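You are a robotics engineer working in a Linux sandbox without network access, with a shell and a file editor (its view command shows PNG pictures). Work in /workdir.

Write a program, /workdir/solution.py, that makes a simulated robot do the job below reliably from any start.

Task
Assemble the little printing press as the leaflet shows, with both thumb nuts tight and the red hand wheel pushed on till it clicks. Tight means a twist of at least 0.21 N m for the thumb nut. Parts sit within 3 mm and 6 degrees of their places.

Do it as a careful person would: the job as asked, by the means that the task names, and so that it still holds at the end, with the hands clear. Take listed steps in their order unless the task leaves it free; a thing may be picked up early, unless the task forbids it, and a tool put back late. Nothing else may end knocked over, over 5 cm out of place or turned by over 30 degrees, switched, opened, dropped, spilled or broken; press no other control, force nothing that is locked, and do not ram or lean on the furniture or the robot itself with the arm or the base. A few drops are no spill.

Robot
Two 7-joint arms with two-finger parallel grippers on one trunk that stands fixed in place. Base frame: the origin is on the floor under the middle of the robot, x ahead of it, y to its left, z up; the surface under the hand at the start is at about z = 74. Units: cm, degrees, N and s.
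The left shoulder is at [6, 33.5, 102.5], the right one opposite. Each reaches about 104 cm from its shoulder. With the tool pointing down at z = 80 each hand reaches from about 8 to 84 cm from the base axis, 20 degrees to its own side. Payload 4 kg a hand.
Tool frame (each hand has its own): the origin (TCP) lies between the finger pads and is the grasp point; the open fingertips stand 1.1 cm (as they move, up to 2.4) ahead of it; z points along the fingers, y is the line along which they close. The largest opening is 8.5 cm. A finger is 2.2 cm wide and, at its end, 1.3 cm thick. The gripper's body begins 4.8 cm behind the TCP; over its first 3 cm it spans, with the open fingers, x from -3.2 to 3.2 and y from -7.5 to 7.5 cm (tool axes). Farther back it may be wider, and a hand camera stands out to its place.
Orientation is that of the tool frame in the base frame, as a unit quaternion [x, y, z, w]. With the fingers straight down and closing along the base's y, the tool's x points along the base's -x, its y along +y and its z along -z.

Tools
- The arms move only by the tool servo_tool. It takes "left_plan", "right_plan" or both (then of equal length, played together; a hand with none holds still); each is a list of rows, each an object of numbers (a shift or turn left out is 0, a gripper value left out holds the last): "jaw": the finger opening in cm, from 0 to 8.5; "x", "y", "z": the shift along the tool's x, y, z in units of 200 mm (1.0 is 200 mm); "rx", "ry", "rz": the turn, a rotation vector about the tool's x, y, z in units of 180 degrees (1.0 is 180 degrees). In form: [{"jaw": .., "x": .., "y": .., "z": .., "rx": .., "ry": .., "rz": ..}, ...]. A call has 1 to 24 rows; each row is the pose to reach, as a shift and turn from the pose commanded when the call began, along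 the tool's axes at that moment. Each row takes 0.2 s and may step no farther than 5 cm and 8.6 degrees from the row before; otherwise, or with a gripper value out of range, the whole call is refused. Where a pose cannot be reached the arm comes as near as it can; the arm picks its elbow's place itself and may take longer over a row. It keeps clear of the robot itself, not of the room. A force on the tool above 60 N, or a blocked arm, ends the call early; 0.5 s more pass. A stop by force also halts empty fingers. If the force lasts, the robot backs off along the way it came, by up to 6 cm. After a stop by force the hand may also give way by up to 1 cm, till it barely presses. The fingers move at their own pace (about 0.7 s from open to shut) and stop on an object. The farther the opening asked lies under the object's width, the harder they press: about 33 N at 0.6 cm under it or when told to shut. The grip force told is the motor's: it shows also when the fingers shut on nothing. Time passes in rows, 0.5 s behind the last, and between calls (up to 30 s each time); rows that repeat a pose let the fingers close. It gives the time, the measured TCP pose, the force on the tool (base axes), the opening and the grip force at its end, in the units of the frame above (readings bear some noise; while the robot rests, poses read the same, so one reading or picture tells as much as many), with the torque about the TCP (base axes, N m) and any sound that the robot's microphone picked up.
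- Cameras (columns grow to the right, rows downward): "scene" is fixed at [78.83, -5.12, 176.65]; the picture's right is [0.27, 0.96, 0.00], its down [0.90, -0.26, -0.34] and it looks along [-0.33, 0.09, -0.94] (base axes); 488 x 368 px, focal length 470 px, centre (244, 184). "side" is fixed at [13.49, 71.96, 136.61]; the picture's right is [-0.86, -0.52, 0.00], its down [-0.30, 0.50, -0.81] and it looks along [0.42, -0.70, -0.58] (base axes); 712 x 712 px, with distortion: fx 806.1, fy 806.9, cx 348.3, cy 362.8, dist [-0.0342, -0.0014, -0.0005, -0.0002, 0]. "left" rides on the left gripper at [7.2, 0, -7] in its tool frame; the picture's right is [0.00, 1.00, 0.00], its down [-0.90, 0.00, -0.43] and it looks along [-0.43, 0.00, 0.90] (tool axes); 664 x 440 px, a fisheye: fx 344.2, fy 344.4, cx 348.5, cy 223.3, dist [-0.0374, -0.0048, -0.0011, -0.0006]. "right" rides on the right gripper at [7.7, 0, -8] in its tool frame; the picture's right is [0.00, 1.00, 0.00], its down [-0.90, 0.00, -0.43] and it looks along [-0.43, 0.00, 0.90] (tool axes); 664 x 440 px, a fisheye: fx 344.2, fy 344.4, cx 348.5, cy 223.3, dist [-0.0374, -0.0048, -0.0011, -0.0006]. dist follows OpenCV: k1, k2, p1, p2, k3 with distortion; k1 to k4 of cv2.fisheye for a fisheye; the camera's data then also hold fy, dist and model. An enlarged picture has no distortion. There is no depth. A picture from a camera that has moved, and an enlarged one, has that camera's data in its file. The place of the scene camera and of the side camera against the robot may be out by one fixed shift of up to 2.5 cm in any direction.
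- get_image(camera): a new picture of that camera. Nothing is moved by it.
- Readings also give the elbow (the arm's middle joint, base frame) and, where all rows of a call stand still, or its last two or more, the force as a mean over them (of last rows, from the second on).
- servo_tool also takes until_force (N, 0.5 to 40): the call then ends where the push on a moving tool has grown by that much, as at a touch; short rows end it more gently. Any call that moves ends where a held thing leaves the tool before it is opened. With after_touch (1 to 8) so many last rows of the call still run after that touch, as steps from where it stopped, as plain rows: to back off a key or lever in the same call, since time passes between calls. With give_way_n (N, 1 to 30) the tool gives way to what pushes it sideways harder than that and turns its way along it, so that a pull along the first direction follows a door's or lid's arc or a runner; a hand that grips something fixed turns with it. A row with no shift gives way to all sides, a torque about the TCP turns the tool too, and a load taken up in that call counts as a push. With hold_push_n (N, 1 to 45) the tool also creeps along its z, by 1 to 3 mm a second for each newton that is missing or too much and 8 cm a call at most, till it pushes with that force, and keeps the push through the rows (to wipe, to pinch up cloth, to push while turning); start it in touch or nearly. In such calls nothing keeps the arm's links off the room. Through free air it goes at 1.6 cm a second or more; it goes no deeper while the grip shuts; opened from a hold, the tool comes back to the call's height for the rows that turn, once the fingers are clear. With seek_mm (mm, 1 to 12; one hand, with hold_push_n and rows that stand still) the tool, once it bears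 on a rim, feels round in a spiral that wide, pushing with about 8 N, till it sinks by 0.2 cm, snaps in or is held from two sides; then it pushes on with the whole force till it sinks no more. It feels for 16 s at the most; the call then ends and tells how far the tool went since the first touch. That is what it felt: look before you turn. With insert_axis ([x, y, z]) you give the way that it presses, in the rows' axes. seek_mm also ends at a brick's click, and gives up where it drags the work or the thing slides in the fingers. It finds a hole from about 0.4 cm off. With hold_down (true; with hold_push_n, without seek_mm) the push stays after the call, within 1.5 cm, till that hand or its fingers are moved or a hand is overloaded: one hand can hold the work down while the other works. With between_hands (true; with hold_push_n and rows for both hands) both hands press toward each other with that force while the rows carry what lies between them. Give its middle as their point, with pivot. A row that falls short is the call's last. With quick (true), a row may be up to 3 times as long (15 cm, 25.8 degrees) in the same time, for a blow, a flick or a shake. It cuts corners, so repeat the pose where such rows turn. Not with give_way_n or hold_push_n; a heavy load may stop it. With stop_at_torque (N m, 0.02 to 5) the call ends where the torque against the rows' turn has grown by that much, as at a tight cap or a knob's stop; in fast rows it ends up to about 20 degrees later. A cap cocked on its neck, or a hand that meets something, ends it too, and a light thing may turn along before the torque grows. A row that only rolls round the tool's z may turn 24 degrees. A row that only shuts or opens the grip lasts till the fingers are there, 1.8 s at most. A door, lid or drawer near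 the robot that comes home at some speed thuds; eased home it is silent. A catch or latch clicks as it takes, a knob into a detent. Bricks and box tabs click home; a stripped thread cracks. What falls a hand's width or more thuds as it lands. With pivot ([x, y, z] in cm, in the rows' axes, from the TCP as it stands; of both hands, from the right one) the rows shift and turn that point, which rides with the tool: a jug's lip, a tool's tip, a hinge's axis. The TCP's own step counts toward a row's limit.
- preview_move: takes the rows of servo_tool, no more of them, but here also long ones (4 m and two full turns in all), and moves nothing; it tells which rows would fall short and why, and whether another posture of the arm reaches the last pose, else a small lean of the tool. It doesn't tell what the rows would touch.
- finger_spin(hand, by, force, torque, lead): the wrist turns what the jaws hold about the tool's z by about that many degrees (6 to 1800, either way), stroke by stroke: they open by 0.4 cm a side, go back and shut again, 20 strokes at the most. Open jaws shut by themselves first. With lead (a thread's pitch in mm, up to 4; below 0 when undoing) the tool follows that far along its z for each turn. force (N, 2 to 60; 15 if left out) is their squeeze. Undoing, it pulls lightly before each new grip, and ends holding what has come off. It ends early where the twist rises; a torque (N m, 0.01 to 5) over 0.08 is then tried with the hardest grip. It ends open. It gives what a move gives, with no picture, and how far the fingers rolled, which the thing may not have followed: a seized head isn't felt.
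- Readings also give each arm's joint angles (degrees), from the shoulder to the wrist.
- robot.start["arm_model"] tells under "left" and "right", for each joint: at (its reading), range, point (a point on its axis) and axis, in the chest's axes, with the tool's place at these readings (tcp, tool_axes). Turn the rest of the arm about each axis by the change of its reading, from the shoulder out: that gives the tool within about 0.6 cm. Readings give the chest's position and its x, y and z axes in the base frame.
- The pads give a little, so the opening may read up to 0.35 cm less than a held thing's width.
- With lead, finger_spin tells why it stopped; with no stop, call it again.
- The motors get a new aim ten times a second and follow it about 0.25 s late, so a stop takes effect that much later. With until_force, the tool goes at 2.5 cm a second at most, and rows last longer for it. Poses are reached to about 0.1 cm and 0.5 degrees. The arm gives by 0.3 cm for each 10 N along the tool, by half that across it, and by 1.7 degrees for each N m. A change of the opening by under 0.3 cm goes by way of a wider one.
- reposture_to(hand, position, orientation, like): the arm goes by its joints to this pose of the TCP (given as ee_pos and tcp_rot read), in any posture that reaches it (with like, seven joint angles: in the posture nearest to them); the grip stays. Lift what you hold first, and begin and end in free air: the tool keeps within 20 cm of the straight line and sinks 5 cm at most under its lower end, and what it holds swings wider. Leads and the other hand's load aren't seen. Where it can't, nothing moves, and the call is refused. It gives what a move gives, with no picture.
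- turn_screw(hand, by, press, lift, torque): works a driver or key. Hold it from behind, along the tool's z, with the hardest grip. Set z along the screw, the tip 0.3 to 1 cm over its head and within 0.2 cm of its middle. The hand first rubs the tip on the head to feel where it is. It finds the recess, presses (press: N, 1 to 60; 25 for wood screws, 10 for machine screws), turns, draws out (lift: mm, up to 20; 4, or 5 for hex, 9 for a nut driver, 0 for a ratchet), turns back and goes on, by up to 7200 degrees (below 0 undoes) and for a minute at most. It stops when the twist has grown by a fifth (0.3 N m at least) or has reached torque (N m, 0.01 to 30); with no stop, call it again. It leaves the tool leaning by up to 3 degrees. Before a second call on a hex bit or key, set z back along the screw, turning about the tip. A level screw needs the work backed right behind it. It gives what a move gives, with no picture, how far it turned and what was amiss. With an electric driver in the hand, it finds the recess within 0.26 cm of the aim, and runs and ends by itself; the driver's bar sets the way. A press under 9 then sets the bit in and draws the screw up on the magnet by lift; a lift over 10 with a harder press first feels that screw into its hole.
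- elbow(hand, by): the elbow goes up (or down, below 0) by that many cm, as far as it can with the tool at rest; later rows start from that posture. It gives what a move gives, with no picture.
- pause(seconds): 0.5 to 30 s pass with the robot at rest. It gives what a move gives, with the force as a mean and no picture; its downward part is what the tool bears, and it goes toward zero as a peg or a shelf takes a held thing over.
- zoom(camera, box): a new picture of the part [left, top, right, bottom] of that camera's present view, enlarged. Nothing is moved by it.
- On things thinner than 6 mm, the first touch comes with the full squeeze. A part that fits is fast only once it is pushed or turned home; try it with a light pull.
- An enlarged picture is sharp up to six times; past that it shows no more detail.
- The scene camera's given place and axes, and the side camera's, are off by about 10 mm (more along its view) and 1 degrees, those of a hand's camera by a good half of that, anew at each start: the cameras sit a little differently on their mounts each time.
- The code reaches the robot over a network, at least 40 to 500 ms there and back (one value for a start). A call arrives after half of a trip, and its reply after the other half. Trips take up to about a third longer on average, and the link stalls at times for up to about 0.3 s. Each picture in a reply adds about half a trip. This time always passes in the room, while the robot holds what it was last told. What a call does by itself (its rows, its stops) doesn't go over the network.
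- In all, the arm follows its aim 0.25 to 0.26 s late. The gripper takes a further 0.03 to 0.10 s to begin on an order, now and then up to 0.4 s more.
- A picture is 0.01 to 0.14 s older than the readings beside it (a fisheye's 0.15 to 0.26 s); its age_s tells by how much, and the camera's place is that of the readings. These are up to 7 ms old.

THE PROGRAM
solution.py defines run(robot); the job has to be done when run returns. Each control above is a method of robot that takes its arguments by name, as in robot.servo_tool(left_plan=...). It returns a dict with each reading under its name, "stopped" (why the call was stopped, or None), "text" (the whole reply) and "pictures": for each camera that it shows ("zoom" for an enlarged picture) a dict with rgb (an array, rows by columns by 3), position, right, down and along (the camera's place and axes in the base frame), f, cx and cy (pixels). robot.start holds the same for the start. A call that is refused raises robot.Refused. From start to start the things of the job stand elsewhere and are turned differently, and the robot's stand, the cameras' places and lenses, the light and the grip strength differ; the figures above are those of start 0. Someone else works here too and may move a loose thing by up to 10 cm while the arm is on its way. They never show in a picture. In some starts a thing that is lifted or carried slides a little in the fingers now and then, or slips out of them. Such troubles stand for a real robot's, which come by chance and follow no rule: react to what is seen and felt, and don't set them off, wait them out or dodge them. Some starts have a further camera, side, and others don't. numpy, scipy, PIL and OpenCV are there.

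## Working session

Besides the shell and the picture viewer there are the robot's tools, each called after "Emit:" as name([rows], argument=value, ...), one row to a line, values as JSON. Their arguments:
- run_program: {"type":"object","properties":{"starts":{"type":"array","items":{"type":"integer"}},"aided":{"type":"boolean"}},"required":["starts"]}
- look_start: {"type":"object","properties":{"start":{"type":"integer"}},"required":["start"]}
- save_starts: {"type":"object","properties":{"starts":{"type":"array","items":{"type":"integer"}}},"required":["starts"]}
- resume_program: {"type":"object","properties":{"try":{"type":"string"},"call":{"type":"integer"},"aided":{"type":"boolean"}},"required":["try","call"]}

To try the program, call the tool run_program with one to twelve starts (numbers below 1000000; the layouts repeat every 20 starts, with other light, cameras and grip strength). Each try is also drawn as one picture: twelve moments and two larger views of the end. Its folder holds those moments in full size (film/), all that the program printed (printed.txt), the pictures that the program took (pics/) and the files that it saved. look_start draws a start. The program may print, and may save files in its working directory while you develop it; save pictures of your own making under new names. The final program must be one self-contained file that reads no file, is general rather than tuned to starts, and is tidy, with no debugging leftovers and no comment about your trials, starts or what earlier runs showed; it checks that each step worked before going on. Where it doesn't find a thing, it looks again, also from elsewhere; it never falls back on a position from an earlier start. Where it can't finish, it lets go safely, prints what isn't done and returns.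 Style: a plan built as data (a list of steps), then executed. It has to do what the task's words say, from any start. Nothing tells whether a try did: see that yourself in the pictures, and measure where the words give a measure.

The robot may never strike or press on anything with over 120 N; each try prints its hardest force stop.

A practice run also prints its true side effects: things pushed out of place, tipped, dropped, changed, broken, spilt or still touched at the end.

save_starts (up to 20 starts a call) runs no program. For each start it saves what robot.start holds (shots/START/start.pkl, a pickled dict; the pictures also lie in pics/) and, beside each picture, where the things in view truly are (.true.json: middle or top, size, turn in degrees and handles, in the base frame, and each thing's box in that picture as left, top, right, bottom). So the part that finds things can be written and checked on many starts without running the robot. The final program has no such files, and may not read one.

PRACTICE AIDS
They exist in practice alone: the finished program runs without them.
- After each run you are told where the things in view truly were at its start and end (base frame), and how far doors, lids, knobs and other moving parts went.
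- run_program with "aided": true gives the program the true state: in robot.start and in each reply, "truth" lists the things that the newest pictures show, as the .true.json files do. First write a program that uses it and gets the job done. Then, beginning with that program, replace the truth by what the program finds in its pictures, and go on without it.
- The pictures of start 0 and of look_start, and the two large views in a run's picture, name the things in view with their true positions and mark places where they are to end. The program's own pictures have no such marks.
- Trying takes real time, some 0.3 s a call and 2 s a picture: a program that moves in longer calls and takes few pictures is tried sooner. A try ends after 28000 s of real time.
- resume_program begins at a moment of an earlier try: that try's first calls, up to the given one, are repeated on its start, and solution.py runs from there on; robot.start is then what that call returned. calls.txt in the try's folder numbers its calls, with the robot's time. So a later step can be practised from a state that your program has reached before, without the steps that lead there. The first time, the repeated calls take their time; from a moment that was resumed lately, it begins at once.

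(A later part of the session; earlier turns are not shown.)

```bash
cd /workdir; cat src/c_models.py src/d_arm.py
```

```text
# --------------------------------------------------------------------------------------- the press

def press_frame():
    pieces = [box((-6, 6), (-9.5, 9.5), (0, 0.7))]
    for i, j in product((-1, 1), repeat=2):
        cheek = (3.62 * i, 4.8 * i)
        pin = [(9.83, 0.39), (12.26, 0.39), (12.36, 0.31)] if i == j else \
              [(9.83, 0.38), (10.52, 0.38), (10.67, 0.23)]
        pieces += [
            prism(cheek, [(0.666 * j, 0.7), (4.2 * j, 0.7), (2.89 * j, 9.83), (0.9 * j, 9.83), (0.666 * j, 9.61)]),
            box(cheek, (0.45 * j, 0.666 * j), (0.7, 7.18)),
            box((2.93 * i, 3.38 * i), (6.13 * j, 7.06 * j), (4.12, 4.52)),
            lathe(pin, centre=(4.2 * i, 2 * j, 0), sides=16)]
    for i in (-1, 1):
        pieces += [box((3.62 * i, 4.8 * i), (-0.45, 0.45), (0.7, 2.33)),
                   box((-3.38, 3.38), (6.13 * i, 7.06 * i), (0.7, 4.12))]
    return Shape(pieces, [(oblong((-5.88, -5.06), (-2.2, 2.2), 0.7), UP)], 0.3)


def roller(body, shoulder, near_end, journal):
    def rod(start, end, radius, bevel):
        return lathe([(start, radius - bevel), (start + bevel, radius),
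                      (end - bevel, radius), (end, radius - bevel)], "x")
    return Shape([rod(-body, body, 1.4, 0.08), rod(-shoulder, shoulder, 0.8, 0.1),
                  rod(near_end, 5.0, journal, 0.16)])


def flange(side):
    outline = [(1.03, 0.79), (0.66, 0.79), (0.66, -0.33), (0.89, -0.49), (1.03, -0.49)]
    return np.array([(side * x, y, z) for y in (-0.98, 0.98) for x, z in outline])


BOARD_LEVEL, BOARD_THICKNESS = 74.6, 0.6
FRAME = press_frame()
BOARD = Shape([box((-12, 20), (-39, 39), (-BOARD_THICKNESS, 0))], spacing=0.8)
CRADLES = Shape([box((x - 0.5, x + 0.5), (y - 1.6, y + 1.6), (0, 2.1)) for x in (-6.2, 2.2) for y in (-17, 17)]
                + [box((-7.9, -4.0), (-26.5, -23.5), (0, 1.9)), box((-7.3, -5.7), (-28, -22), (0, 1.5))], spacing=2.0)
LEAFLET = Shape([apply(turn("z", 90), prism((-22, 22), [(0.3, 0), (-19.5, 0), (-11, 27), (-8.2, 27)]))], spacing=5.0)
STEEL = roller(2.82, 3.4, -5.0, 0.4)
RUBBER = roller(2.9, 3.47, -7.4, 0.6)
BED = Shape([box((-2.8, 2.8), (-8.8, 8.8), (-0.55, 0.55))],
            [(oblong((-1.88, 1.88), (-7.69, -3.54), 0.55), UP)])
FERN = Shape([box((-1.8, 1.8), (-2, 2), (-0.7, 0.7))], spacing=0.12)
LONG_LEAVES = box(np.arange(-0.8, 0.3, 0.1), np.arange(1.0, 1.45, 0.1), [0.7])
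BEARING = Shape([flange(-1), flange(1), box((-0.72, 0.72), (-0.55, 0.55), (-0.79, 0.79))], spacing=0.1)
PLATE = Shape([box((-5.2, 5.2), (-2.9, 2.9), (-0.5, 0.5))],
              [(lathe([(0.5 * k, 0.466)], centre=(4.2 * i, 2 * j, 0), sides=16), k * UP)
               for i, j, k in product((-1, 1), repeat=3)])
NUT = Shape([lathe([(-0.36, 1.5), (0.85, 1.5)], sides=12), lathe([(-0.85, 0.8), (-0.36, 0.8)], sides=24)],
            [(lathe([(0.85 * k, 0.44)], sides=20), k * UP) for k in (-1, 1)], 0.12)
WHEEL = Shape([lathe([(-1.6, 2.7), (-1.4, 2.9), (-0.4, 2.9), (-0.2, 2.7)], "x", sides=48),
               lathe([(-0.2, 1.1), (1.6, 1.1)], "x")],
              [(lathe([(1.6, 0.64)], "x", sides=20), X)])

DOWN = turn("y", 180)
HALF_TURNS = [np.eye(4)] + [turn(axis, 180) for axis in "xyz"]


@dataclass(eq=False)
class Grip:
    """A way of holding a part."""
    across: np.ndarray          # the direction in which the fingers close
    width: float
    depths: tuple               # how far the fingertips may go past the centre, the best first
    centre: tuple = (0, 0, 0)
    cost: float = 0.0
    up: tuple = (0, 0, 1)       # the side from which the hand comes, unless it leans
    slack: float = 0.4          # how much the opening may differ from the width

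    def hands(self):
        """The tool's poses in the part's axes, each with its cost."""
        square = pose(self.centre, np.c_[np.cross(self.up, self.across), self.across, np.negative(self.up)])
        for lean, side, (rank, depth) in product(range(0, 360, 15), (0, 180), enumerate(self.depths)):
            yield square @ turn("y", lean) @ turn("z", side) @ shift(z=depth - fingertip(self.width)), self.cost + rank


@dataclass(eq=False)
class Part:
    name: str
    shape: Shape
    colour: str                 # the colour by which it is spotted from afar ...
    patch: tuple                # ... and the size of that patch
    hues: tuple                 # the colours that its body may show from near by
    grips: list
    twins: tuple = (np.eye(4),) # the turns that leave its shape the same
    sides: tuple = ()           # its directions, other than z, that may point up as it lies
    axle: str = ""              # the axis about which it is round
    emblem: np.ndarray = None   # dark points that tell its twins apart
    sure: float = 0.6

    def attitudes(self):
        """Which of its directions may point up, in groups from the usual to the rare."""
        yield [UP]
        if self.sides:
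            yield self.sides
        if self.shape.radius < 3.5:
            z = np.linspace(-0.995, 0.995, 200)
            around = np.arange(200) * np.pi * (3 - np.sqrt(5))
            ups = np.c_[np.sqrt(1 - z ** 2) * np.cos(around), np.sqrt(1 - z ** 2) * np.sin(around), z]
            if self.axle:
                lean = np.radians(np.arange(10, 180, 13))
                ups = np.roll(np.c_[np.sin(lean), 0 * lean, np.cos(lean)], "xyz".index(self.axle) + 1, axis=1)
            yield [up for up in ups if all(tuple(up.round(3)) >= tuple(apply(T, up).round(3)) for T in self.twins)]

    def yaws(self, up):
        if self.axle and abs(up["xyz".index(self.axle)]) > 0.999:
            return np.arange(0, 30, 7.5)
        half = any(apply(T, up) @ up > 0.999 for T in self.twins[1:])
        return np.arange(0, 180 if half else 360, min(12.0, 40 / self.shape.radius))

    def righted(self, T, views):
        """Of the poses that look the same, the one that stands most nearly upright or shows the emblem."""
        def shown(twin):
            view = max(views, key=lambda view: unit(view.eye - twin[:3, 3]) @ twin[:3, 2])
            if unit(view.eye - twin[:3, 3]) @ twin[:3, 2] < 0.2:
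                return 0.15
            spots, mirrored = (sample(view.rgb, view.project(apply(at, self.emblem))[None])[0, :, 0]
                               for at in (twin, twin @ turn("z", 180)))
            return np.mean(spots < 0.8 * np.median(mirrored))

        if self.axle == "x":
            return T @ turn("x", np.degrees(np.arctan2(-T[2, 1], T[2, 2])))
        return max((T @ twin for twin in self.twins), key=(lambda twin: twin[2, 2]) if self.emblem is None else shown)

    def unrolled(self, T, reference):
        """The same pose, but turned about a level axle just as the reference is."""
        if self.axle == "x":
            return pose(T[:3, 3], (aligning(reference[:3, 0], T[:3, 0]) @ reference)[:3, :3])
        return T

    def skew(self, a, b):
        """The angle by which two of its poses differ, as far as that matters to the press."""
        if self.axle:
            return min(tilt(np.roll((inv(a) @ b @ twin)[:3, k], 2 - k))
                       for k in ["xyz".index(self.axle)] for twin in self.equals)
        return min(angle(a, b @ twin) for twin in self.equals)

    def rough_grips(self, T):
        """Level grips across the part as it lies, good only for moving it to a better spot."""
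        directions = [apply(turn("z", yaw), X) @ T[:3, :3] for yaw in range(0, 180, 15)]
        widths = [np.ptp(self.shape.corners @ across) for across in directions]
        return [Grip(across, width, (0.4, 0.0, -0.3), cost=8 + 10 * (width - min(widths)), up=T[2, :3], slack=1.0)
                for across, width in zip(directions, widths) if width < min(7.0, min(widths) + 0.5)]

    @property
    def equals(self):
        """The turns of the part that make no difference to the press."""
        return self.twins if self.emblem is None else self.twins[:1]


STEEL_ROLLER = Part("steel roller", STEEL, "grey", (5.4, 2.2), ("grey", "white"),
                    [Grip(Y, 2.8, (0.8, 0.55), (x, 0, 0), abs(x)) for x in (0, -1, 1)],
                    (np.eye(4), turn("z", 180)), axle="x")
PRESS_BED = Part("press bed", BED, "white", (17, 5), ("white", "grey"),
                 [Grip(X, 5.6, (0.3, 0.05), (0, y, 0), cost) for y, cost in ((5.8, 0), (-5.8, 1), (7.4, 4), (-7.4, 6), (0, 0))],
                 sides=(-UP, X, -X))
FERN_BLOCK = Part("fern block", FERN, "green", (1.6, 1.6), ("green", "grey", "ground"),
                  [Grip(X, 3.6, (-0.05,)), Grip(Y, 4.0, (-0.05,), cost=1), Grip(X, 3.6, (0.4,)), Grip(Y, 4.0, (0.4,)),
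                   Grip(UP, 1.4, (0.0,), up=X)],
                  HALF_TURNS, (X, Y), emblem=LONG_LEAVES)
RUBBER_ROLLER = Part("rubber roller", RUBBER, "black", (5.4, 2.4), ("black",),
                     [Grip(Y, 2.8, (0.8, 0.55), (x, 0, 0), abs(x)) for x in (0, -1, 1)], axle="x")
BRASS_BEARING = Part("bearing", BEARING, "yellow", (1.5, 1.5), ("yellow",),
                     [Grip(X, 2.1, (0.4, -0.17)), Grip(Y, 2.0, (0.4, 0.1, -0.17)), Grip(UP, 1.6, (0.4, -0.17), up=X)],
                     (np.eye(4), turn("z", 180)), (-UP, X, Y))
TOP_PLATE = Part("top plate", PLATE, "yellow", (10, 5.4), ("yellow",),
                 [Grip(Y, 5.8, (0.25, 0.05), (x, 0, 0), abs(x)) for x in (0, -1.5, 1.5, -3, 3)], HALF_TURNS, (Y,))
THUMB_NUT = Part("thumb nut", NUT, "black", (2.1, 2.1), ("black",),
                 [Grip(apply(turn("z", yaw), Y), 2.9, (0.5, 0.25), (0, 0, 0.25)) for yaw in range(0, 180, 30)],
                 [turn("z", yaw) for yaw in range(0, 360, 30)], (-UP, X), "z", sure=0.7)
HAND_WHEEL = Part("hand wheel", WHEEL, "red", (4.6, 2.0), ("red",),
                  [Grip(Y, 5.8, (0.75, 0.45), (-0.9, 0, 0))], sides=(X, -X), axle="x")


# ---------------------------------------------------------------------------------------- the arms

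FINGER = Shape([prism((-1.15, 1.15), [(0, 0), (1.35, 0), (1.6, -3.3), (0, -3.3)]),
                prism((-1.5, 1.5), [(0, -3.3), (1.6, -3.3), (3.3, -4.5), (3.3, -6.5), (0, -6.5)])], spacing=0.4)
PALM = Shape([box((-3.2, 3.2), (-3.8, 3.8), (-6.4, -5.0))], spacing=2.0)
HAND = Shape([PALM.corners, box((-2, 2), (-7.2, 7.2), (-10, -5.0)),
              lathe([(-6.4, 3.8), (-12, 3.8), (-13, 4.7), (-24, 4.7)], sides=16),
              box((5.7, 9.7), (-2, 2), (-10.5, -5.8)), box((-6.5, 6), (-2.5, 2.5), (-13, -9))], spacing=0.7)
JOINT_ROOM = 8


def fingertip(opening):
    """How far the fingertips stand ahead of the TCP; they swing on an arc as they close."""
    return 2.4 - 5.72 * (0.9947 - np.sqrt(1 - (opening / 11.44 - 0.1028) ** 2))


def finger_poses(opening):
    return [turn("z", side) @ shift(0, opening / 2, fingertip(opening)) for side in (0, 180)]


@lru_cache(maxsize=None)
def hand_points(opening):
    return np.vstack([HAND.points] + [apply(T, np.r_[FINGER.points, FINGER.corners]) for T in finger_poses(opening)])


def route(start, goal, step=4.0, swing=7.5, long_way=False):
    """Poses along the straight line from start to goal, turning the short or the long way round."""
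    change = goal @ inv(start)
    yaw = heading(change)
    lean = rotvec(turn("z", -yaw) @ change)
    if long_way:
        yaw -= np.copysign(360, yaw)
    count = int(np.ceil(max(apart(start, goal) / step, np.hypot(yaw, np.degrees(norm(lean))) / swing, 1)))
    return [pose(start[:3, 3] + f * (goal - start)[:3, 3],
                 spin(UP * np.radians(f * yaw)) @ spin(f * lean) @ start[:3, :3])
            for f in np.arange(1, count + 1) / count]


class Terrain:
    """The height of whatever stands on the table, on a fine grid."""
    CELL, CORNER, SIZE = 0.1, np.array([0.0, -85.0]), (1200, 1700)

    def __init__(self, level, bodies=()):
        self.height = np.full(self.SIZE, level, np.float32)
        for shape, T in bodies:
            corners = self.cells(apply(T, shape.corners))
            cells = np.mgrid[corners[0].min():corners[0].max() + 1, corners[1].min():corners[1].max() + 1]
            xy = (cells.reshape(2, -1).T + 0.5) * self.CELL + self.CORNER
            above = np.c_[xy, np.full(len(xy), 200.0)]
            tops = 200 - shape.entries(apply(inv(T), above), -T[2:3, :3])
            np.maximum.at(self.height, self.cells(xy), tops.astype(np.float32))

    def cells(self, points):
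        return tuple(((points[:, :2] - self.CORNER) / self.CELL).astype(int).clip(0, np.array(self.SIZE) - 1).T)

    def clears(self, points, above=0.0, beside=0.0):
        """Whether the points stay so far above everything, even when nudged aside."""
        nudges = [(0, 0, 0)] + [(x, y, 0) for x, y in product((-beside, beside), repeat=2) if beside]
        return all((points[:, 2] - self.height[self.cells(points + nudge)]).min() >= above for nudge in nudges)


class Arm:
    """One arm with its gripper and camera."""

    def __init__(self, robot, name, readings):
        self.robot, self.name, self.readings = robot, name, readings
        self.side, self.sounds = 1 if name == "left" else -1, []
        model = robot.start["arm_model"][name]
        chest = pose(robot.start["chest position"], np.transpose(robot.start["chest axes"]))
        self.zero, (self.low, self.high) = np.array(model["at"]), np.transpose(model["range"])
        self.pivots, self.axes = apply(chest, model["point"]), unit(np.array(model["axis"]) @ chest[:3, :3].T)
        self.home = chest @ pose(model["tcp"], Rotation.from_matrix(np.transpose(model["tool_axes"])).as_matrix())
        self.lens = robot.start["pictures"][name]
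        self.stated_mount = self.mount = inv(self.pose) @ camera_pose(self.lens)

    def reading(self, key):
        return np.array(self.readings[f"{self.name}_{key}"], float)

    @property
    def pose(self):
        return pose(self.reading("ee_pos"), Rotation.from_quat(self.reading("tcp_rot")).as_matrix())

    @property
    def joints(self):
        return self.reading("joint angles")

    @property
    def gap(self):
        return float(self.reading("finger_gap"))

    def forward(self, joints):
        """The tool's pose and the Jacobian at these joint angles."""
        T, pivots, axes = np.eye(4), [], []
        for pivot, axis, change in zip(self.pivots, self.axes, np.radians(joints - self.zero)):
            pivots.append(apply(T, pivot))
            axes.append(T[:3, :3] @ axis)
            R = spin(axis * change)
            T = T @ pose(pivot - R @ pivot, R)
        T = T @ self.home
        return T, np.hstack([np.cross(axes, T[:3, 3] - np.array(pivots)) / 30, axes]).T

    def room(self, joints):
        """How far the nearest joint is from its stop."""
        return min((joints - self.low).min(), (self.high - joints).min())

    def follow(self, joints, poses):
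        """The least room left to the joints along the poses, and their angles at the end."""
        room, excused = np.inf, min(self.room(joints), 0) - 8
        for count, goal in enumerate(poses):
            for _ in range(8):
                T, J = self.forward(joints)
                error = np.r_[(goal - T)[:3, 3] / 30, cv2.Rodrigues(goal[:3, :3] @ T[:3, :3].T)[0][:, 0]]
                if norm(error) < 4e-3:
                    break
                joints = joints + np.degrees(J.T @ np.linalg.solve(J @ J.T + 1e-4 * np.eye(6), error))
            else:
                return -np.inf, joints
            room = min(room, self.room(joints))
            if room < excused:
                break
        return room, joints

    def reaches(self, goal):
        """A quick test of the wrist's distance from the shoulder."""
        wrist = apply(goal @ inv(self.home), self.pivots[5])
        upper, lower = norm(self.pivots[3] - self.pivots[1]), norm(self.pivots[5] - self.pivots[3])
        return 0.34 < norm(wrist - self.pivots[1]) / (upper + lower) < 0.99

    def command(self, control, **arguments):
        reply = getattr(self.robot, control)(**arguments)
        self.readings.update(reply)
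        if reply.get("heard"):
            self.sounds.append(reply["heard"])
        return reply

    def servo(self, rows, **options):
        return self.command("servo_tool", **{f"{self.name}_plan": rows}, **options)

    def play(self, poses, jaw=None, **options):
        """Runs through the poses; returns the last reply."""
        for first in range(0, len(poses), 24):
            rows = []
            for T in inv(self.pose) @ np.array(poses[first:first + 24]):
                values = np.r_[T[:3, 3] / 20, rotvec(T) / np.pi].tolist()
                rows.append(dict(zip(("x", "y", "z", "rx", "ry", "rz"), values)))
                if jaw is not None:
                    rows[-1]["jaw"] = float(jaw)
            reply = self.servo(rows, **options)
            if reply["stopped"]:
                break
        return reply

    def move(self, goal, step=2.0, **options):
        return self.play(route(self.pose, goal, step), **options)

    def settle(self, goal, tolerance=0.04):
        """Moves to a pose near by and takes out what error is left."""
        for _ in range(4):
            if apart(self.pose, goal) < tolerance and angle(self.pose, goal) < 0.3:
                break
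            self.travel([route(self.pose, goal, 1.0)], exact=True)

    def roll(self, degrees, rows=2):
        """Turns the hand about its own axis; above zero is the way that tightens."""
        self.servo([{"rz": degrees * min(k, rows - 1) / (rows - 1) / 180} for k in range(1, rows + 1)])

    def set_jaw(self, opening):
        self.servo([{"jaw": float(np.clip(opening, 0, 8.5))}])

    def way(self, goal, terrain, body, floor, start=None):
        """Plans up, across and down to the goal, with the body's points clear of the terrain and
        above the floor on the way across. Gives the legs and the end's joint angles, or None."""
        T, joints = start or (self.pose, self.joints)
        needed = min(JOINT_ROOM, self.room(joints) - 8)
        turns = [long_way for long_way in (False, True)
                 if self.reaches(goal) and self.room(self.follow(joints, route(T, goal, 12, 30, long_way))[1]) > JOINT_ROOM]
        for long_way, extra in product(turns, (0, 2, 4, 6, 10, 15, 22)):
            high = [shift(z=max(0, floor + extra - apply(end, body)[:, 2].min())) @ end for end in (T, goal)]
            across = route(*high, long_way=long_way)
            if all(terrain.clears(apply(at, body), 1.0, 1.0) for at in across):
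                legs = [route(T, high[0], 2.5), across, route(high[1], goal, 2.5)]
                room, end = self.follow(joints, [at for leg in legs for at in leg[::-2][::-1]])
                if room > needed and self.room(end) > JOINT_ROOM:
                    return legs, end
        return None

    def travel(self, legs, jaw=None, exact=False, **options):
        """Runs through the legs, on which nothing should be touched."""
        for leg in legs:
            if exact or apart(self.pose, leg[-1]) > 0.3 or angle(self.pose, leg[-1]) > 1 or len(leg) > 2:
                reply = self.play(leg, jaw, **options)
                if reply["stopped"]:
                    raise Setback(f"the {self.name} arm was stopped: {reply['stopped']}")

    def aimed(self, target, sight, distance, yaw, pitch):
        """The tool's pose from which the camera, pitched from straight down and turned by the yaw,
        has the target along the line of sight."""
        camera_lean = np.degrees(np.arccos(self.stated_mount[2, 2]))
        axes = (turn("z", yaw) @ turn("y", camera_lean - pitch) @ DOWN)[:3, :3]
        return pose(target - distance * unit(np.array(sight, float)) - axes @ self.mount[:3, 3], axes)

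    def view_of(self, picture, bodies=()):
        tool = pose(self.pose[:3, 3], (camera_pose(picture) @ inv(self.stated_mount))[:3, :3])
        return View(picture, self, tool, [(PALM, tool), *[(FINGER, tool @ T) for T in finger_poses(self.gap)], *bodies])

    def look(self, target=None, radius=0.0, bodies=(), settled=False):
        """The camera's whole picture or, with a target, an enlarged one of that radius round it."""
        if not settled:
            self.command("pause", seconds=0.5)
        if target is None:
            return self.view_of(self.robot.get_image(camera=self.name)["pictures"][self.name], bodies)
        point = apply(inv(self.pose @ self.mount), target)
        size = np.array(self.lens["rgb"].shape[1::-1])
        half = int(np.clip(self.lens["f"] * np.arctan(radius / norm(point)), 30, size.min() // 2 - 1))
        middle = to_pixels(self.lens, point).clip(half, size - half).astype(int)
        reply = self.robot.zoom(camera=self.name, box=np.r_[middle - half, middle + half].tolist())
        return self.view_of(reply["pictures"]["zoom"], bodies)
```

```bash
cd /workdir; cat src/e_bench.py; cat dev/core.py dev/logs.py dev/ed.py
```

```text
# --------------------------------------------------------------------------------------- the bench

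CLEAR_HEIGHT = 112
CALIBRATION_VIEWS = ((-90, 52), (-90, 2), (-180, 25), (-270, 25), (-60, 45), (-135, 10), (-120, 45))
OUTLOOKS = (((48, 41, -90), (48, 13, -90)),
            ((40, 30, -180), (56, 36, -270), (54, 4, -270), (36, 8, -90)))


@dataclass
class Find:
    """A part seen at a pose, with the enlarged and the whole pictures of it."""
    part: Part
    arm: Arm
    pose: np.ndarray
    views: list
    wholes: list


class Bench:
    """What is known about the work on the table, and the ways of looking at it."""

    def __init__(self, robot):
        readings = dict(robot.start)
        self.arms = [Arm(robot, name, readings) for name in ("left", "right")]
        self.frame = self.board = self.leaflet = self.active = None
        self.seated, self.survey, self.recent = [], [], []
        self.terrain = Terrain(101)

    @property
    def press(self):
        """The frame and the parts seated in it, as shapes with their poses."""
        return [(FRAME, self.frame)] + [(part.shape, self.frame @ T) for part, T in self.seated]

    def remap(self):
        self.terrain = Terrain(self.board[2, 3] - BOARD_THICKNESS,
                               [(BOARD, self.board), (CRADLES, self.board), (LEAFLET, self.leaflet)] + self.press)

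    def way(self, arm, goal, opening=8.5, load=np.zeros((0, 3)), start=None):
        return arm.way(goal, self.terrain, np.r_[hand_points(opening), load], BOARD_LEVEL + 7.5, start)

    def park(self, arm):
        """Raises an arm and takes it to its own side, in a posture with room on every joint."""
        arm.travel([route(arm.pose, shift(z=max(0, CLEAR_HEIGHT - arm.pose[2, 3])) @ arm.pose)])
        arm.command("reposture_to", hand=arm.name, position=[34, 48 * arm.side, CLEAR_HEIGHT],
                    orientation=[1, 0, 0, 0], like=[-25, 0, 0, 90, 0, 85, 25])
        self.active = None
        note("parked", arm.name, arm.pose[:3, 3], arm.joints) #DBG

    def use(self, arm):
        """Gives the room over the table to one arm."""
        if self.active not in (arm, None):
            self.park(self.active)
        self.active = arm

    def visit(self, arm, goals):
        """Takes the open hand to the first of the goals that is free and within reach."""
        self.use(arm)
        hand = hand_points(8.5)
        for goal in goals:
            way = self.terrain.clears(apply(goal, hand), 1.5, 1.0) and self.way(arm, goal)
            if way:
                arm.travel(way[0], 8.5)
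                return True
        return False

    def look_round(self, outlooks):
        """Takes whole pictures of the table from above."""
        self.survey, self.recent = [], []
        for arm in sorted(self.arms, key=lambda arm: arm is not self.active):
            for x, y, yaw in outlooks:
                target = np.array([x, y * arm.side, BOARD_LEVEL])
                if self.visit(arm, (arm.aimed(target, -UP, height, (yaw + swing) * arm.side, 13)
                                    for swing in (0, 180, -30, 30) for height in (43, 47, 38))):
                    self.survey.append(arm.look())
                note("outlook", arm.name, arm.pose[:3, 3], arm.joints) #DBG

    def prepare(self):
        """Finds the frame, the board and the leaflet, and calibrates both hand cameras."""
        for arm in self.arms:
            self.park(arm)
        for outlooks in OUTLOOKS:
            self.look_round(outlooks)
            self.board = self.frame = frame_among(self.survey, Plan((48, 0, BOARD_LEVEL + 0.7), (32, 50), 0.4))
            if self.frame is not None:
                self.leaflet = leaflet_in(self.survey, Plan(apply(self.frame, (22, 0, -0.3)), (12, 40), 0.25), self.frame)
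            if self.leaflet is not None:
                break
        else:
            raise Setback("the press frame and its leaflet are not to be seen")
        note("frame", self.frame[:3, 3], heading(self.frame), "leaflet", self.leaflet[:3, 3], heading(self.leaflet)) #DBG
        self.remap()
        for arm in sorted(self.arms, key=lambda arm: arm is not self.active):
            self.calibrate(arm)
        self.board = fit(BOARD, self.frame, self.survey, (1.5, 1.0, 0.6, 0.3), (0, 0, 1e6, 1e9, 1e9, 0))
        note("board", (inv(self.frame) @ self.board)[:3, 3], heading(self.board)) #DBG
        self.remap()

    def calibrate(self, arm):
        """Finds where the arm's camera really sits, from views of the frame from several sides."""
        views, seen = [], []
        for yaw, pitch in CALIBRATION_VIEWS:
            centre = apply(self.frame, (0, 0, 3))
            sight = apply(turn("z", yaw * arm.side) @ turn("y", -pitch), -UP)
            if not self.visit(arm, (arm.aimed(centre, sight, distance, yaw * arm.side, pitch + 7)
                                    for distance in (29, 34))):
                continue
            view = arm.look(centre, 13.5 if views else 16)
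            T, score = frame_in(view, self.frame)
            note("calibration", arm.name, yaw, pitch, T[:3, 3], score, arm.joints) #DBG
            if score > 0.55:
                views.append(view)
                seen.append(T)
                self.frame = shift(*T[:2, 3], BOARD_LEVEL) @ turn("z", heading(T))
            if len(views) < 4:
                continue
            equations = np.vstack([np.c_[np.eye(3), -view.camera[:3, :3]] for view in views])
            solution = np.linalg.lstsq(equations, np.hstack([T[:3, 3] for T in seen]), rcond=None)[0]
            arm.mount = arm.stated_mount @ pose(solution[3:])
            T = fit(FRAME, pose(solution[:3], self.frame[:3, :3]), views,
                    (0.5, 0.4, 0.3, 0.2, 0.12, 0.08, 0.06), calibrate=True)
            note("calibrated", arm.name, T[:3, 3], np.degrees(rotvec(T)), (inv(arm.stated_mount) @ arm.mount)[:3, 3], [support(FRAME, T, [view]) for view in views]) #DBG
            if min(support(FRAME, T, [view]) for view in views) > 0.5:
                arm.board = np.median([board_colour(view, T) for view in views], axis=0)
                self.frame = shift(*T[:3, 3]) @ turn("z", heading(T))
                return self.remap()
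            arm.mount = arm.stated_mount
        raise Setback(f"the {arm.name} camera could not be calibrated")

    def close_views(self, arm, target, radius):
        """Enlarged and whole pictures of a place from two sides, as little hidden by the press as can be."""
        rim = target + lathe([(0, min(radius, 3.0))], sides=8)
        sights = [apply(turn("z", yaw) @ turn("y", lean), -UP) for lean in (18, 30) for yaw in range(0, 360, 45)]
        hidden = [sum(shape.hides(apply(inv(T), target - 25 * sight), apply(inv(T), rim)).sum()
                      for shape, T in self.press) for sight in sights]
        views, wholes = [], []
        self.use(arm)
        for _ in range(2):
            goals, now = [], arm.pose
            for (sight, loss), farther, swing in product(zip(sights, hidden), (0, 6, 14), (0, 45, -45, 90, -90, 180)):
                if all(sight @ unit(target - view.eye) < np.cos(np.radians(30)) for view in views):
                    yaw = heading(now @ DOWN) + swing
                    ahead = np.degrees(np.arcsin(apply(turn("z", -yaw), sight)[0]))
                    goal = arm.aimed(target, sight, 20 + radius * 0.7 + farther, yaw, np.clip(ahead + 8, 8, 35))
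                    cost = 3 * loss + farther + abs(swing) / 20 + 0.1 * apart(goal, now) + 40 * (1 + sight[2])
                    goals.append((cost, goal))
            if not self.visit(arm, (goal for _, goal in sorted(goals, key=lambda pair: pair[0]))):
                raise Setback(f"the {arm.name} arm cannot look there")
            views.append(arm.look(target, radius + 2.5, self.press))
            wholes.append(arm.look(bodies=self.press + [(LEAFLET, self.leaflet)], settled=True))
        self.recent = wholes
        return views, wholes

    def examine(self, part, place):
        """Looks closely at a place; gives the part if it is there."""
        offset = place[1] - self.frame[1, 3] / 2
        arm = self.active if self.active and abs(offset) < 4 else self.arms[int(offset < 0)]
        views, wholes = self.close_views(arm, place, part.shape.radius)
        T, score = identify(part, views, place, self.levels(place), 1.8)
        note("examined", part.name, place, T[:3, 3], heading(T), tilt(T[:3, 2]), score, arm.joints) #DBG
        taken = any(other is part and apart(self.frame @ seat, T) < 1 for other, seat in self.seated)
        if score < 0.52 or taken:
            return None
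        for view in wholes:
            view.blockers.append((part.shape, T))
        return Find(part, arm, T, views, wholes)

    def levels(self, place):
        """The heights of the surfaces on which something near a place may rest."""
        heights = self.terrain.height[self.terrain.cells(place + box(*[np.arange(-2, 2.1, 0.5)] * 2, [0]))]
        heights = np.r_[heights, self.board[2, 3] + np.array([-BOARD_THICKNESS, 0, 0.6])]
        return [np.median(heights[np.rint(heights / 0.6) == k]) for k in np.unique(np.rint(heights / 0.6))]

    def locate(self, part, place=None):
        """Finds a part: where it was last, where the pictures at hand suggest, or after looking round."""
        found = place is not None and self.examine(part, place)
        plan, tried = Plan(apply(self.board, (4, 0, 1.3)), (27, 58), 0.3), []
        for outlooks in (None, *OUTLOOKS):
            if outlooks and not found:
                self.look_round(outlooks)
            for _ in range(0 if found else 3 if outlooks else 2):
                places = sightings(part, self.survey + self.recent, plan, self.board,
                                   self.press + [(LEAFLET, self.leaflet)])
                places = [place for place in places if all(norm(place - other) > 2 for other in tried)]
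                found = bool(places) and self.examine(part, places[0])
                tried += places[:1]
                if found or not places:
                    break
        if not found:
            raise DeadEnd(f"the {part.name} is not to be seen")
        return found

    def forget(self, part, T):
        """Blanks a part that has been taken away in the pictures at hand."""
        for view in self.survey + self.recent:
            view.blockers.append((part.shape, T))

    def refit_frame(self, view):
        """Measures the loose frame anew in a picture; tells whether it still stands about where it did."""
        T = fit(FRAME, self.frame, [view], (0.4, 0.25, 0.12, 0.08, 0.06), (1, 1, 60, 1e6, 1e6, 50))
        score = support(FRAME, T, [view])
        note("refit", (inv(self.frame) @ T)[:3, 3], heading(inv(self.frame) @ T), score) #DBG
        if score > 0.35:
            self.frame = T
        return score > 0.35

    def find_frame(self, arm):
        """Looks for the frame round the place where it stood."""
        centre = apply(self.frame, (0, 0, 1))
        views = self.close_views(arm, centre, 21.0)[0]
        for view in views:
            view.blockers = [(shape, T) for shape, T in view.blockers if shape in (PALM, FINGER)]
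        guesses = [((self.frame @ turn("z", yaw))[:3, :3], [self.frame[2, 3]]) for yaw in range(-45, 46, 3)]
        fits = [fit(FRAME, T, views, (0.6, 0.4, 0.25, 0.12, 0.08), (0, 0, 1e4, 1e7, 1e7, 0))
                for T in search(FRAME, views, centre, guesses, 12.0)[:5]]
        score, T = max(((support(FRAME, T, views, 0.08), T) for T in fits), key=lambda pair: pair[0])
        note("frame found", (inv(self.frame) @ T)[:3, 3], heading(inv(self.frame) @ T), score) #DBG
        if score < 0.35:
            raise Setback("the press frame is not to be seen")
        self.frame = T
        self.remap()

import os,glob,pickle,json,sys
os.environ.setdefault('OPENBLAS_NUM_THREADS','1')
def note(*a): pass
for f in sorted(glob.glob('/workdir/src/[a-z]_*.py')): exec(compile(open(f).read(),f,'exec'))
def draw(view,shape,T,img=None,tol=0.04):
    img=np.ascontiguousarray(view.picture['rgb'][:,:,::-1]).copy() if img is None else img
    P,a,o,c=view.edges(shape,T,0.08)
    for (u,v),oo,g in zip(view.project(P),o,c):
        good=abs(oo)<tol and g>0.25
        cv2.circle(img,(int(u*16),int(v*16)),16,(255,255,0) if good else (255,0,255),-1,cv2.LINE_AA,4)
    return img
def sheet(ims,fn='/tmp/m.png',cols=4,size=None,labels=None):
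    ims=[cv2.resize(i,(size,int(size*i.shape[0]/i.shape[1])),interpolation=cv2.INTER_AREA) if size else i.copy() for i in ims]
    h=max(i.shape[0] for i in ims); w=max(i.shape[1] for i in ims)
    M=np.zeros(((len(ims)+cols-1)//cols*h,cols*w,3),np.uint8)
    for k,i in enumerate(ims):
        if i.ndim==2: i=np.dstack([i]*3)
        M[k//cols*h:k//cols*h+i.shape[0],k%cols*w:k%cols*w+i.shape[1]]=i
        if labels: cv2.putText(M,str(labels[k]),(k%cols*w+3,k//cols*h+14),0,0.5,(255,0,255),1,cv2.LINE_AA)
    cv2.imwrite(fn,M)
class FakeRobot:
    def __init__(s,start): s.start=start
def truth_of(s):
    th={}
    for f in glob.glob(f'/workdir/shots/{s}/pics/*.true.json'):
        for t in json.load(open(f))['things']: th[(t['name'],tuple(t['centre']))]=t
    return list(th.values())
def load_data(folder):
    d=pickle.load(open(folder+'/data.pkl','rb')); B=Bench(FakeRobot(d['start'])); B.frame=d['frame']; A={a.name:a for a in B.arms}
    for n,a in A.items(): a.mount=d['mount'][n]; a.board=d['board'][n]
    def un(p): return View(p['pic'],A[p['hand']],p['tool'],[(FINGER,p['tool']@T) for T in finger_poses(8.5)])
    d['survey']=[un(p) for p in d['survey']]
    for c in d['close']: c['views']=[un(p) for p in c['views']]; c['whole']=un(c['whole'])
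    return B,d
def bgr(v): return np.ascontiguousarray(v.picture['rgb'][:,:,::-1])
KIND={'steel roller':STEEL_ROLLER,'press bed':PRESS_BED,'fern printing block':FERN_BLOCK,'rubber roller':RUBBER_ROLLER,'brass bearing':BRASS_BEARING,'top plate':TOP_PLATE,'thumb nut':THUMB_NUT,'red hand wheel':HAND_WHEEL}
exec(open('/workdir/dev/core.py').read())
def load_log(folder):
    st,log=pickle.load(open(folder+'/log.pkl','rb'))
    return st,log
def pic_of(log,n):
    name,kw,r=log[n-1]
    c,p=next(iter(r['pictures'].items())) if name=='zoom' else (kw['camera'],r['pictures'][kw['camera']])
    return dict(p,rgb=cv2.imdecode(p['rgb'],1))
def bench_at(folder,n,cls=None):
    """readings as of call n, mounts from the notes"""
    st,log=load_log(folder); B=(cls or Assembler)(type('R',(),dict(start=st,Refused=KeyError))())
    return B,log
def view_at(B,log,n,bodies=()):
    A={a.name:a for a in B.arms}; arm=A[log[n-1][1]['camera']]
    for _,_,r in log[:n]: arm.readings.update(r)
    return arm.view_of(pic_of(log,n),bodies)
import re
def bench_from(folder):
    """An Assembler with mounts refitted from the logged calibration views."""
    B,log=bench_at(folder,0)
    notes=open(folder+'/notes.txt').read().split('\n')
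    for arm in B.arms:
        views=[]
        for l in notes:
            m=re.match(r'#(\d+) \S+ calibration (\w+) \S+ \S+ \[(.*?)\] (\S+)',l)
            if m and m[2]==arm.name and float(m[4])>0.55: views.append(view_at(B,log,int(m[1])))
            m=re.match(r'#(\d+) \S+ calibrated (\w+) \[(.*?)\] \[(.*?)\] \[(.*?)\]',l)
            if m and m[2]==arm.name: p,r,d=[np.array(m[k].split(),float) for k in (3,4,5)]
        arm.mount=arm.stated_mount@pose(d)
        T=fit(FRAME,pose(p,spin(np.radians(r))),views,(0.5,0.4,0.3,0.2,0.12,0.08,0.06),calibrate=True)
        arm.board=np.median([board_colour(v,T) for v in views],axis=0); B.frame=B.board=shift(*T[:3,3])@turn('z',heading(T))
    return B,log,notes
def sub(fn, old, new, count=1):
    fn='/workdir/src/'+fn if not fn.startswith('/') else fn
    s=open(fn).read(); assert old in s, (fn, old[:60]); open(fn,'w').write(s.replace(old,new,count))
def between(fn, a, b, new):
    fn='/workdir/src/'+fn
    s=open(fn).read(); i=s.index(a); j=s.index(b,i+1) if b else len(s); open(fn,'w').write(s[:i]+new+s[j:])
```

```bash
cd /workdir; ls runs | tail -15; ls runs/012_start142 | head -30; grep -v -E 'calibrat|outlook|parked' runs/012_start142/notes.txt | cut -c1-220 | sed -n '1,140p'
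```

```text
011_start124
011_start127
011_start129
012_start140
012_start141
012_start142
012_start143
012_start145
012_start146
012_start148
012_start149
012_start150
012_start151
012_start152
012_start154
calls.txt
film
film.png
notes.txt
pics
printed.txt
solution.py
#18 48s frame [40.4 0.4 74.6] -3 leaflet [62.12 -0 74.3] -1
#44 100s board [-0 0.02 -0] 0.1
#44 100s STEP lay the steel roller in the lower slots
#52 112s examined steel roller [37.3 17.11 75.96] [38.18 16.98 76.59] -0.13 0.17 0.71 [-33.7 27.1 -37.1 117.5 -2.6 40.2 91.8]
#52 112s grasps 126 [1.01 1.01 2.01 2.01 5.26 5.74 8.51 8.51] [2 2 2 2 1 2 0 0]
#52 112s grasp left [38.18 16.98 78.16] -0.13 0.17 2.8 True
#58 127s again [0.01 -0.01 0.05] 0.76
#61 133s shut [-0.05 0.05 -0.02] 2.77 [-0.2 -1.5 0.2]
#64 136s in hand [0.02 0.02 1.58] moved [-0.02 0.02 -0.01] [0 -0.56 0.04] 0.79 2.77
#69 147s in hand [0.08 0.01 1.6] moved [0.06 -0.01 0.02] [-0 0.65 -0.07] 0.84 2.77
#69 147s refit [-0.02 0.04 0] -0.02 0.83
#74 153s entry [0.07 -0.05 0.03] 0.46 [15.8 41.9 -45.8 93.9 33.4 58.8 107.6]
#77 167s fed 4 0.14 [0.03 -0.02 0.14] [-0.5 0.3 -3.5] None
#81 171s confirm steel roller [0.07 -0 0.01] 0.83 0.87
#83 180s STEP lay the bed on the steel roller
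#92 192s examined press bed [57.7 33.31 75.96] [57.97 33.08 75.12] 84.12 179.65 0.9 [-1.5 34.4 -2.6 80.9 1.3 65.2 -1.3]
#92 192s grasps 21 [115.03 115.03 115.53 116.03 116.03 116.53 116.53 117.03] [0 0 1 0 0 1 1 0]
#92 192s grasp left [57.96 33.08 76.8] -52.48 0.35 5.6 False
#97 205s again [0.02 0.03 0.09] 0.95
#100 212s shut [0 -0 -0.02] 5.63 [-0.5 -0.6 -0.7]
#103 215s in hand [0.04 0.02 1.74] moved [0.04 0.02 0.03] [0.44 0.08 0.15] 0.94 5.63
#107 227s laid [50.19 30.17 75.17] [0.04 0.15 -0.04]
#119 240s examined press bed [50.19 30.17 75.17] [50.2 30.16 75.14] 37.39 0.28 0.83 [39.8 47.1 35.3 71.6 -13.8 81.4 -134.2]
#119 240s grasps 40 [2.02 2.02 6.52 6.52 7.02 7.02 10.73 10.73] [0 0 3 3 0 0 0 0]
#119 240s grasp left [53.72 25.56 77.1] 127.39 0.28 5.6 True
#128 260s again [0 -0.01 0.01] 0.89
#131 266s shut [-0.01 0.03 -0.06] 5.58 [0 -0.7 -0.6]
#134 270s in hand [-5.83 -0.02 1.98] moved [-0.04 -0 -0.03] [0.29 -0.34 0.28] 0.86 5.58
#139 280s in hand [-5.83 -0.02 1.97] moved [-0 0 -0.01] [-0.42 -0.09 -0.01] 0.89 5.58
#139 280s refit [0.02 0.01 -0] -0.01 0.78
#141 284s entry [0 0.02 0.01] 0.27 [32.6 45.2 -27.2 89.2 25 51.3 21.2]
#142 287s fed 4 -0.06 [-0.02 0.05 -0.06] [-0.7 0.6 0] None
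#146 291s confirm press bed [0.07 -0.02 -0.01] 0.3 0.96
#148 299s STEP set the fern block in the bed
#158 313s examined fern block [50.2 6.91 75.96] [50.37 6.69 75.32] 32.69 4.71 0.83 [27.3 37.4 -18.5 88.9 18 53 -52.4]
#158 313s grasps 15 [1.39 1.39 27.99 27.99 28.78 36.47 37.47 38.47] [0 0 0 0 3 0 0 0]
#158 313s grasp left [50.56 6.71 77.62] 32.69 4.71 4 True
#163 326s again [0.03 0.03 0.01] 0.81
#167 333s SETBACK the left arm was stopped: stopped in row 5 (left hand): the force on the tool changed by as much as was asked; the commanded pose now lies on the row's line, as far along as the tool got [[50.94 6.86 81
#177 344s examined fern block [50.37 6.69 75.32] [50.38 6.71 75.33] 32.75 0.36 0.83 [-15.7 61.2 -61.6 74 35.9 78.5 106.1]
#177 344s grasps 24 [21.03 28.22 28.22 37.76 37.76 39.26 39.26 43.6] [0 0 0 1 1 2 2 3]
#177 344s grasp left [50.37 6.72 77.64] -147.25 0.36 4 True
#183 359s again [0 -0 0.04] 0.84
#186 366s shut [0.03 -0.02 -0.02] 4.01 [0.2 -0.4 -0.3]
#189 369s in hand [-0.06 0.03 2.34] moved [-0.03 0.03 0.01] [0.14 -0.01 -0.02] 0.87 4.01
#194 379s in hand [-0.07 0.01 2.36] moved [-0.01 -0.01 0.02] [0.23 0.31 0.3] 0.85 4.01
#194 379s refit [0.02 -0.03 0] 0.07 0.78
#202 389s entry [0.08 0.04 -0] 0.31 [39.1 41.9 -14.1 88.9 11 50.4 -56.5]
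#203 392s fed 4 -0.03 [-0.08 -0 -0.03] [1.2 -0.1 0.5] None
#207 396s confirm fern block [-0.03 -0.04 -0.01] 1.18 0.95
#209 405s STEP lay the rubber roller in the upper slots
#217 417s examined rubber roller [37.9 -17.09 75.96] [38.24 -17.05 76.84] 0.02 0.04 0.77 [48.1 12 -5.6 126.8 27.2 33.9 -75.4]
#217 417s grasps 126 [0 0 1 1 1 1 1.5 1.5] [0 0 0 0 0 0 1 1]
#217 417s grasp right [38.24 -17.05 78.41] 0.02 0.04 2.8 True
#222 435s again [-0.01 0.01 -0.02] 0.81
#225 441s shut [0 0.09 -0.04] 2.77 [-0.9 -0.3 -0.5]
#228 445s in hand [0.03 -0.01 1.62] moved [0.04 -0.01 0.01] [-0 -0.31 -0.07] 0.76 2.77
#233 455s in hand [0.03 -0.01 1.61] moved [-0 -0 -0.01] [0 0.54 0.07] 0.75 2.77
#233 455s refit [-0.05 -0.01 -0] 0.16 0.79
#240 466s entry [-0 -0.04 0.01] 0.62 [8.6 49.2 -62.1 94.7 47 65.5 97.3]
#242 474s fed 4 -0.06 [-0.08 0.04 -0.06] [0.9 0 -0.3] None
#246 478s confirm rubber roller [-0.09 -0 -0.01] 0.14 0.84
#248 487s STEP slide the far bearing in
#257 499s examined bearing [58.6 0.61 75.96] [58.77 0.58 75.43] 28.15 1.22 0.65 [32.8 49.2 -11.2 64.6 12.6 63.2 -45]
#257 499s grasps 36 [28.06 28.1 29.06 30.18 30.18 30.83 30.83 36.03] [1 2 1 0 0 3 3 2]
#257 499s grasp left [58.25 0.34 77.67] 28.27 14.2 2 False
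#263 515s again [-0 0.01 0.03] 0.82
#266 522s shut [0.13 -0.03 -0.04] 2 [-0.1 0.3 -0.8]
#269 526s in hand [-0.14 0.03 2.35] moved [-0.02 0.03 -0] [0.28 -1.1 0.19] 0.86 2
#273 541s laid [54.27 0.04 75.46] [0.07 0.01 -0]
#284 554s examined bearing [54.27 0.04 75.46] [54.29 0.05 75.4] 72.81 0.79 0.83 [-10.7 47.9 -47.2 93 20.6 49.2 69.2]
#284 554s grasps 105 [1.07 4.71 4.79 25.07 27.07 27.07 28.07 28.07] [0 0 0 0 4 4 4 4]
#284 554s grasp left [54.27 0.08 77.98] 162.81 0.79 2.1 True
#289 570s again [-0 0 0.01] 0.79
#292 576s shut [0.08 0.06 -0.04] 2.12 [0.4 0.4 -0.4]
#295 580s in hand [-0.12 0.01 2.61] moved [-0.04 0.01 -0.01] [1.38 1.27 0.23] 0.89 2.12
#300 589s in hand [-0.11 0.02 2.62] moved [0.01 0.01 0] [0.26 1.88 -0.14] 0.89 2.12
#300 589s refit [0.01 0.01 -0] -0.2 0.81
#303 593s entry [-0.01 -0.01 0.01] 0.3 [26.2 41.5 -27.1 82.5 20.7 64.8 32.8]
#305 599s fed 4 -0.09 [-0.05 0.05 -0.09] [-0.1 0.9 -0.1] None
#309 604s confirm bearing [-0.04 0.01 0.01] 0.92 0.91
#311 611s STEP slide the near bearing in
#319 624s examined bearing [30.4 -26.39 75.96] [30.25 -25.99 75.38] 120.72 0.73 0.82 [51.5 16 2 133.2 15 45.4 -151.5]
#319 624s grasps 24 [6.77 6.77 7.06 7.06 27.56 27.56 29.27 29.27] [4 4 6 6 5 5 0 0]
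#319 624s SETBACK there is no way to grasp the bearing [[23.7 -21.03 86.38]]
#328 640s examined bearing [30.25 -25.99 75.38] [30.24 -26.01 75.35] -59.42 0.38 0.75 [26.4 16.1 4.5 126 5.2 40 -116.4]
#328 640s grasps 22 [2.53 2.53 21.28 21.28 26.03 26.03 29.28 29.28] [3 3 9 9 2 2 0 0]
#328 640s SETBACK there is no way to grasp the bearing [[34.6 -23.55 87.28]]
#336 654s examined bearing [30.24 -26.01 75.35] [30.23 -26.02 75.33] 121.09 1.36 0.79 [54.7 24.9 7.7 117.9 10.7 50.8 -145.4]
#336 654s grasps 22 [1.61 1.61 5.34 5.34 25.11 25.11 29.84 29.84] [1 1 1 1 0 0 1 1]
#336 654s SETBACK there is no way to grasp the bearing [[30.07 -14.36 86.06]]
#344 668s examined bearing [30.23 -26.02 75.33] [30.22 -26 75.39] 121.07 1.17 0.78 [29.2 16.3 8.4 126 3.6 39.7 -114]
#344 668s grasps 26 [1.6 1.6 5.31 5.31 25.6 25.6 29.81 29.81] [1 1 1 1 1 1 1 1]
#344 668s SETBACK there is no way to grasp the bearing [[34.76 -23.73 87.14]]
#352 683s examined bearing [30.22 -26 75.39] [30.24 -26.02 75.46] 120.98 1.19 0.77 [56.9 25.2 10.9 118 9.4 50.1 -143.3]
#352 683s grasps 32 [1.6 1.6 6.3 6.3 25.6 25.6 29.8 29.8] [1 1 3 3 1 1 1 1]
#352 683s grasp right [30.69 -25.76 77.4] -150 15 2.12 False
#359 697s again [-0 0 -0.01] 0.13
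#360 697s SETBACK the bearing has moved [[31.53 -25.29 81.31]]
#370 712s examined bearing [57.4 -29.69 75.96] [58.37 -30.08 75.06] -82.66 82.53 0.43 [-5.3 35.2 -15.2 90.6 10.7 55.2 16.3]
#380 755s examined bearing [34.6 -17.69 75.96] [33.94 -17.48 76.41] -178.06 88.59 0.2 [68.7 13.9 3.1 136.6 32.7 31.2 -109.5]
#406 839s examined bearing [30.7 -26.69 75.96] [30.24 -25.98 75.36] -59.3 0.42 0.82 [59.7 15.9 13.5 134 11.7 43.9 -145.6]
#406 839s grasps 24 [6.74 6.74 10.53 10.53 29.24 29.24 34.53 34.53] [4 4 7 7 0 0 7 7]
#406 839s SETBACK there is no way to grasp the bearing [[23.97 -21.56 86.29]]
#415 854s examined bearing [30.24 -25.98 75.36] [30.25 -26 75.41] -59.13 0.66 0.77 [34.7 16 14.6 126.1 1.1 40.1 -111.4]
#415 854s grasps 28 [2.06 2.06 21.28 21.28 25.56 25.56 29.28 29.28] [2 2 9 9 1 1 0 0]
#415 854s SETBACK there is no way to grasp the bearing [[34.69 -23.57 87.44]]
#423 867s examined bearing [30.25 -26 75.41] [30.25 -26.02 75.43] 121.67 1.12 0.78 [62 25.6 17.3 118.3 6.1 49.7 -140]
#423 867s grasps 52 [1.59 1.59 5.84 5.84 25.09 25.09 29.84 29.84] [1 1 2 2 0 0 1 1]
#423 867s grasp right [30.84 -25.86 77.74] 15 15 2.54 False
#428 881s again [-0 0.01 0.02] 0.71
#431 887s shut [0.07 -0.38 -0.3] 2.17 [0.2 -9.5 7.5]
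#434 890s in hand [-0.12 0.06 2.67] moved [-0.07 0.06 -0.02] [0.02 0.63 -0.13] 0.31 2.13
#438 906s laid [38.37 -32.06 75.48] [0.12 -0.06 0.03]
#449 918s examined bearing [38.37 -32.06 75.48] [38.41 -32.08 75.35] 104.47 0.88 0.77 [30.6 42.6 34.1 89.6 -18.9 72.1 -157.2]
#449 918s grasps 118 [1.07 1.07 4.7 4.7 4.8 4.8 25.07 25.07] [0 0 0 0 0 0 0 0]
#449 918s grasp right [38.38 -32.11 77.93] 14.47 0.88 2.1 True
#457 935s again [0 0.01 0.06] 0.86
#460 941s shut [-0.06 -0.05 -0.04] 2.13 [-0.8 0.2 0]
#463 944s in hand [0.01 -0.01 2.63] moved [-0.04 -0.01 0] [-0.58 0.72 0.75] 0.83 2.13
#465 950s SETBACK the right arm was stopped: stopped in row 11 (right hand): the held thing left the tool; the commanded pose is now the measured one [[36.16 -4.22 91.36]]
#474 959s examined bearing [36.2 -4.34 85.49] [36 -3.04 74.67] -12.4 82.58 0.34 [66 46.6 32 59.1 -11.3 93.2 -139]
#485 1013s examined bearing [34.3 15.31 75.96] [34.11 16.62 75.89] -54.59 86.77 0.19 [62.4 17.8 2.2 132.6 36.6 25 -93.5]
#495 1062s examined bearing [35.5 -16.49 75.96] [36.23 -17.27 75.72] -37.67 89.82 0.66 [65.6 15.8 11.6 133.5 28.8 23.6 -80.5]
#495 1062s grasps 23 [82.84 82.84 83.84 83.84 84.45 84.45 84.84 84.84] [3 3 3 3 3 3 3 3]
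#495 1062s grasp right [36.23 -17.27 77.73] -15 0 2.13 False
#499 1081s again [-0.01 -0.01 -0.12] 0.68
#502 1087s shut [0.02 0.04 -0.12] 1.61 [0.9 -0.4 2]
#505 1090s in hand [-0.13 -0.3 2.7] moved [-0.12 -0.3 0.58] [-0.41 -6.17 -0.8] 0.34 1.61
#507 1098s SETBACK the right arm was stopped: stopped in row 1 (right hand): the held thing left the tool; the commanded pose is now the measured one [[36.35 -17.3 86.03]]
#511 1110s laid [42.42 -27.97 75.16] [0.17 0.03 -0.48]
```

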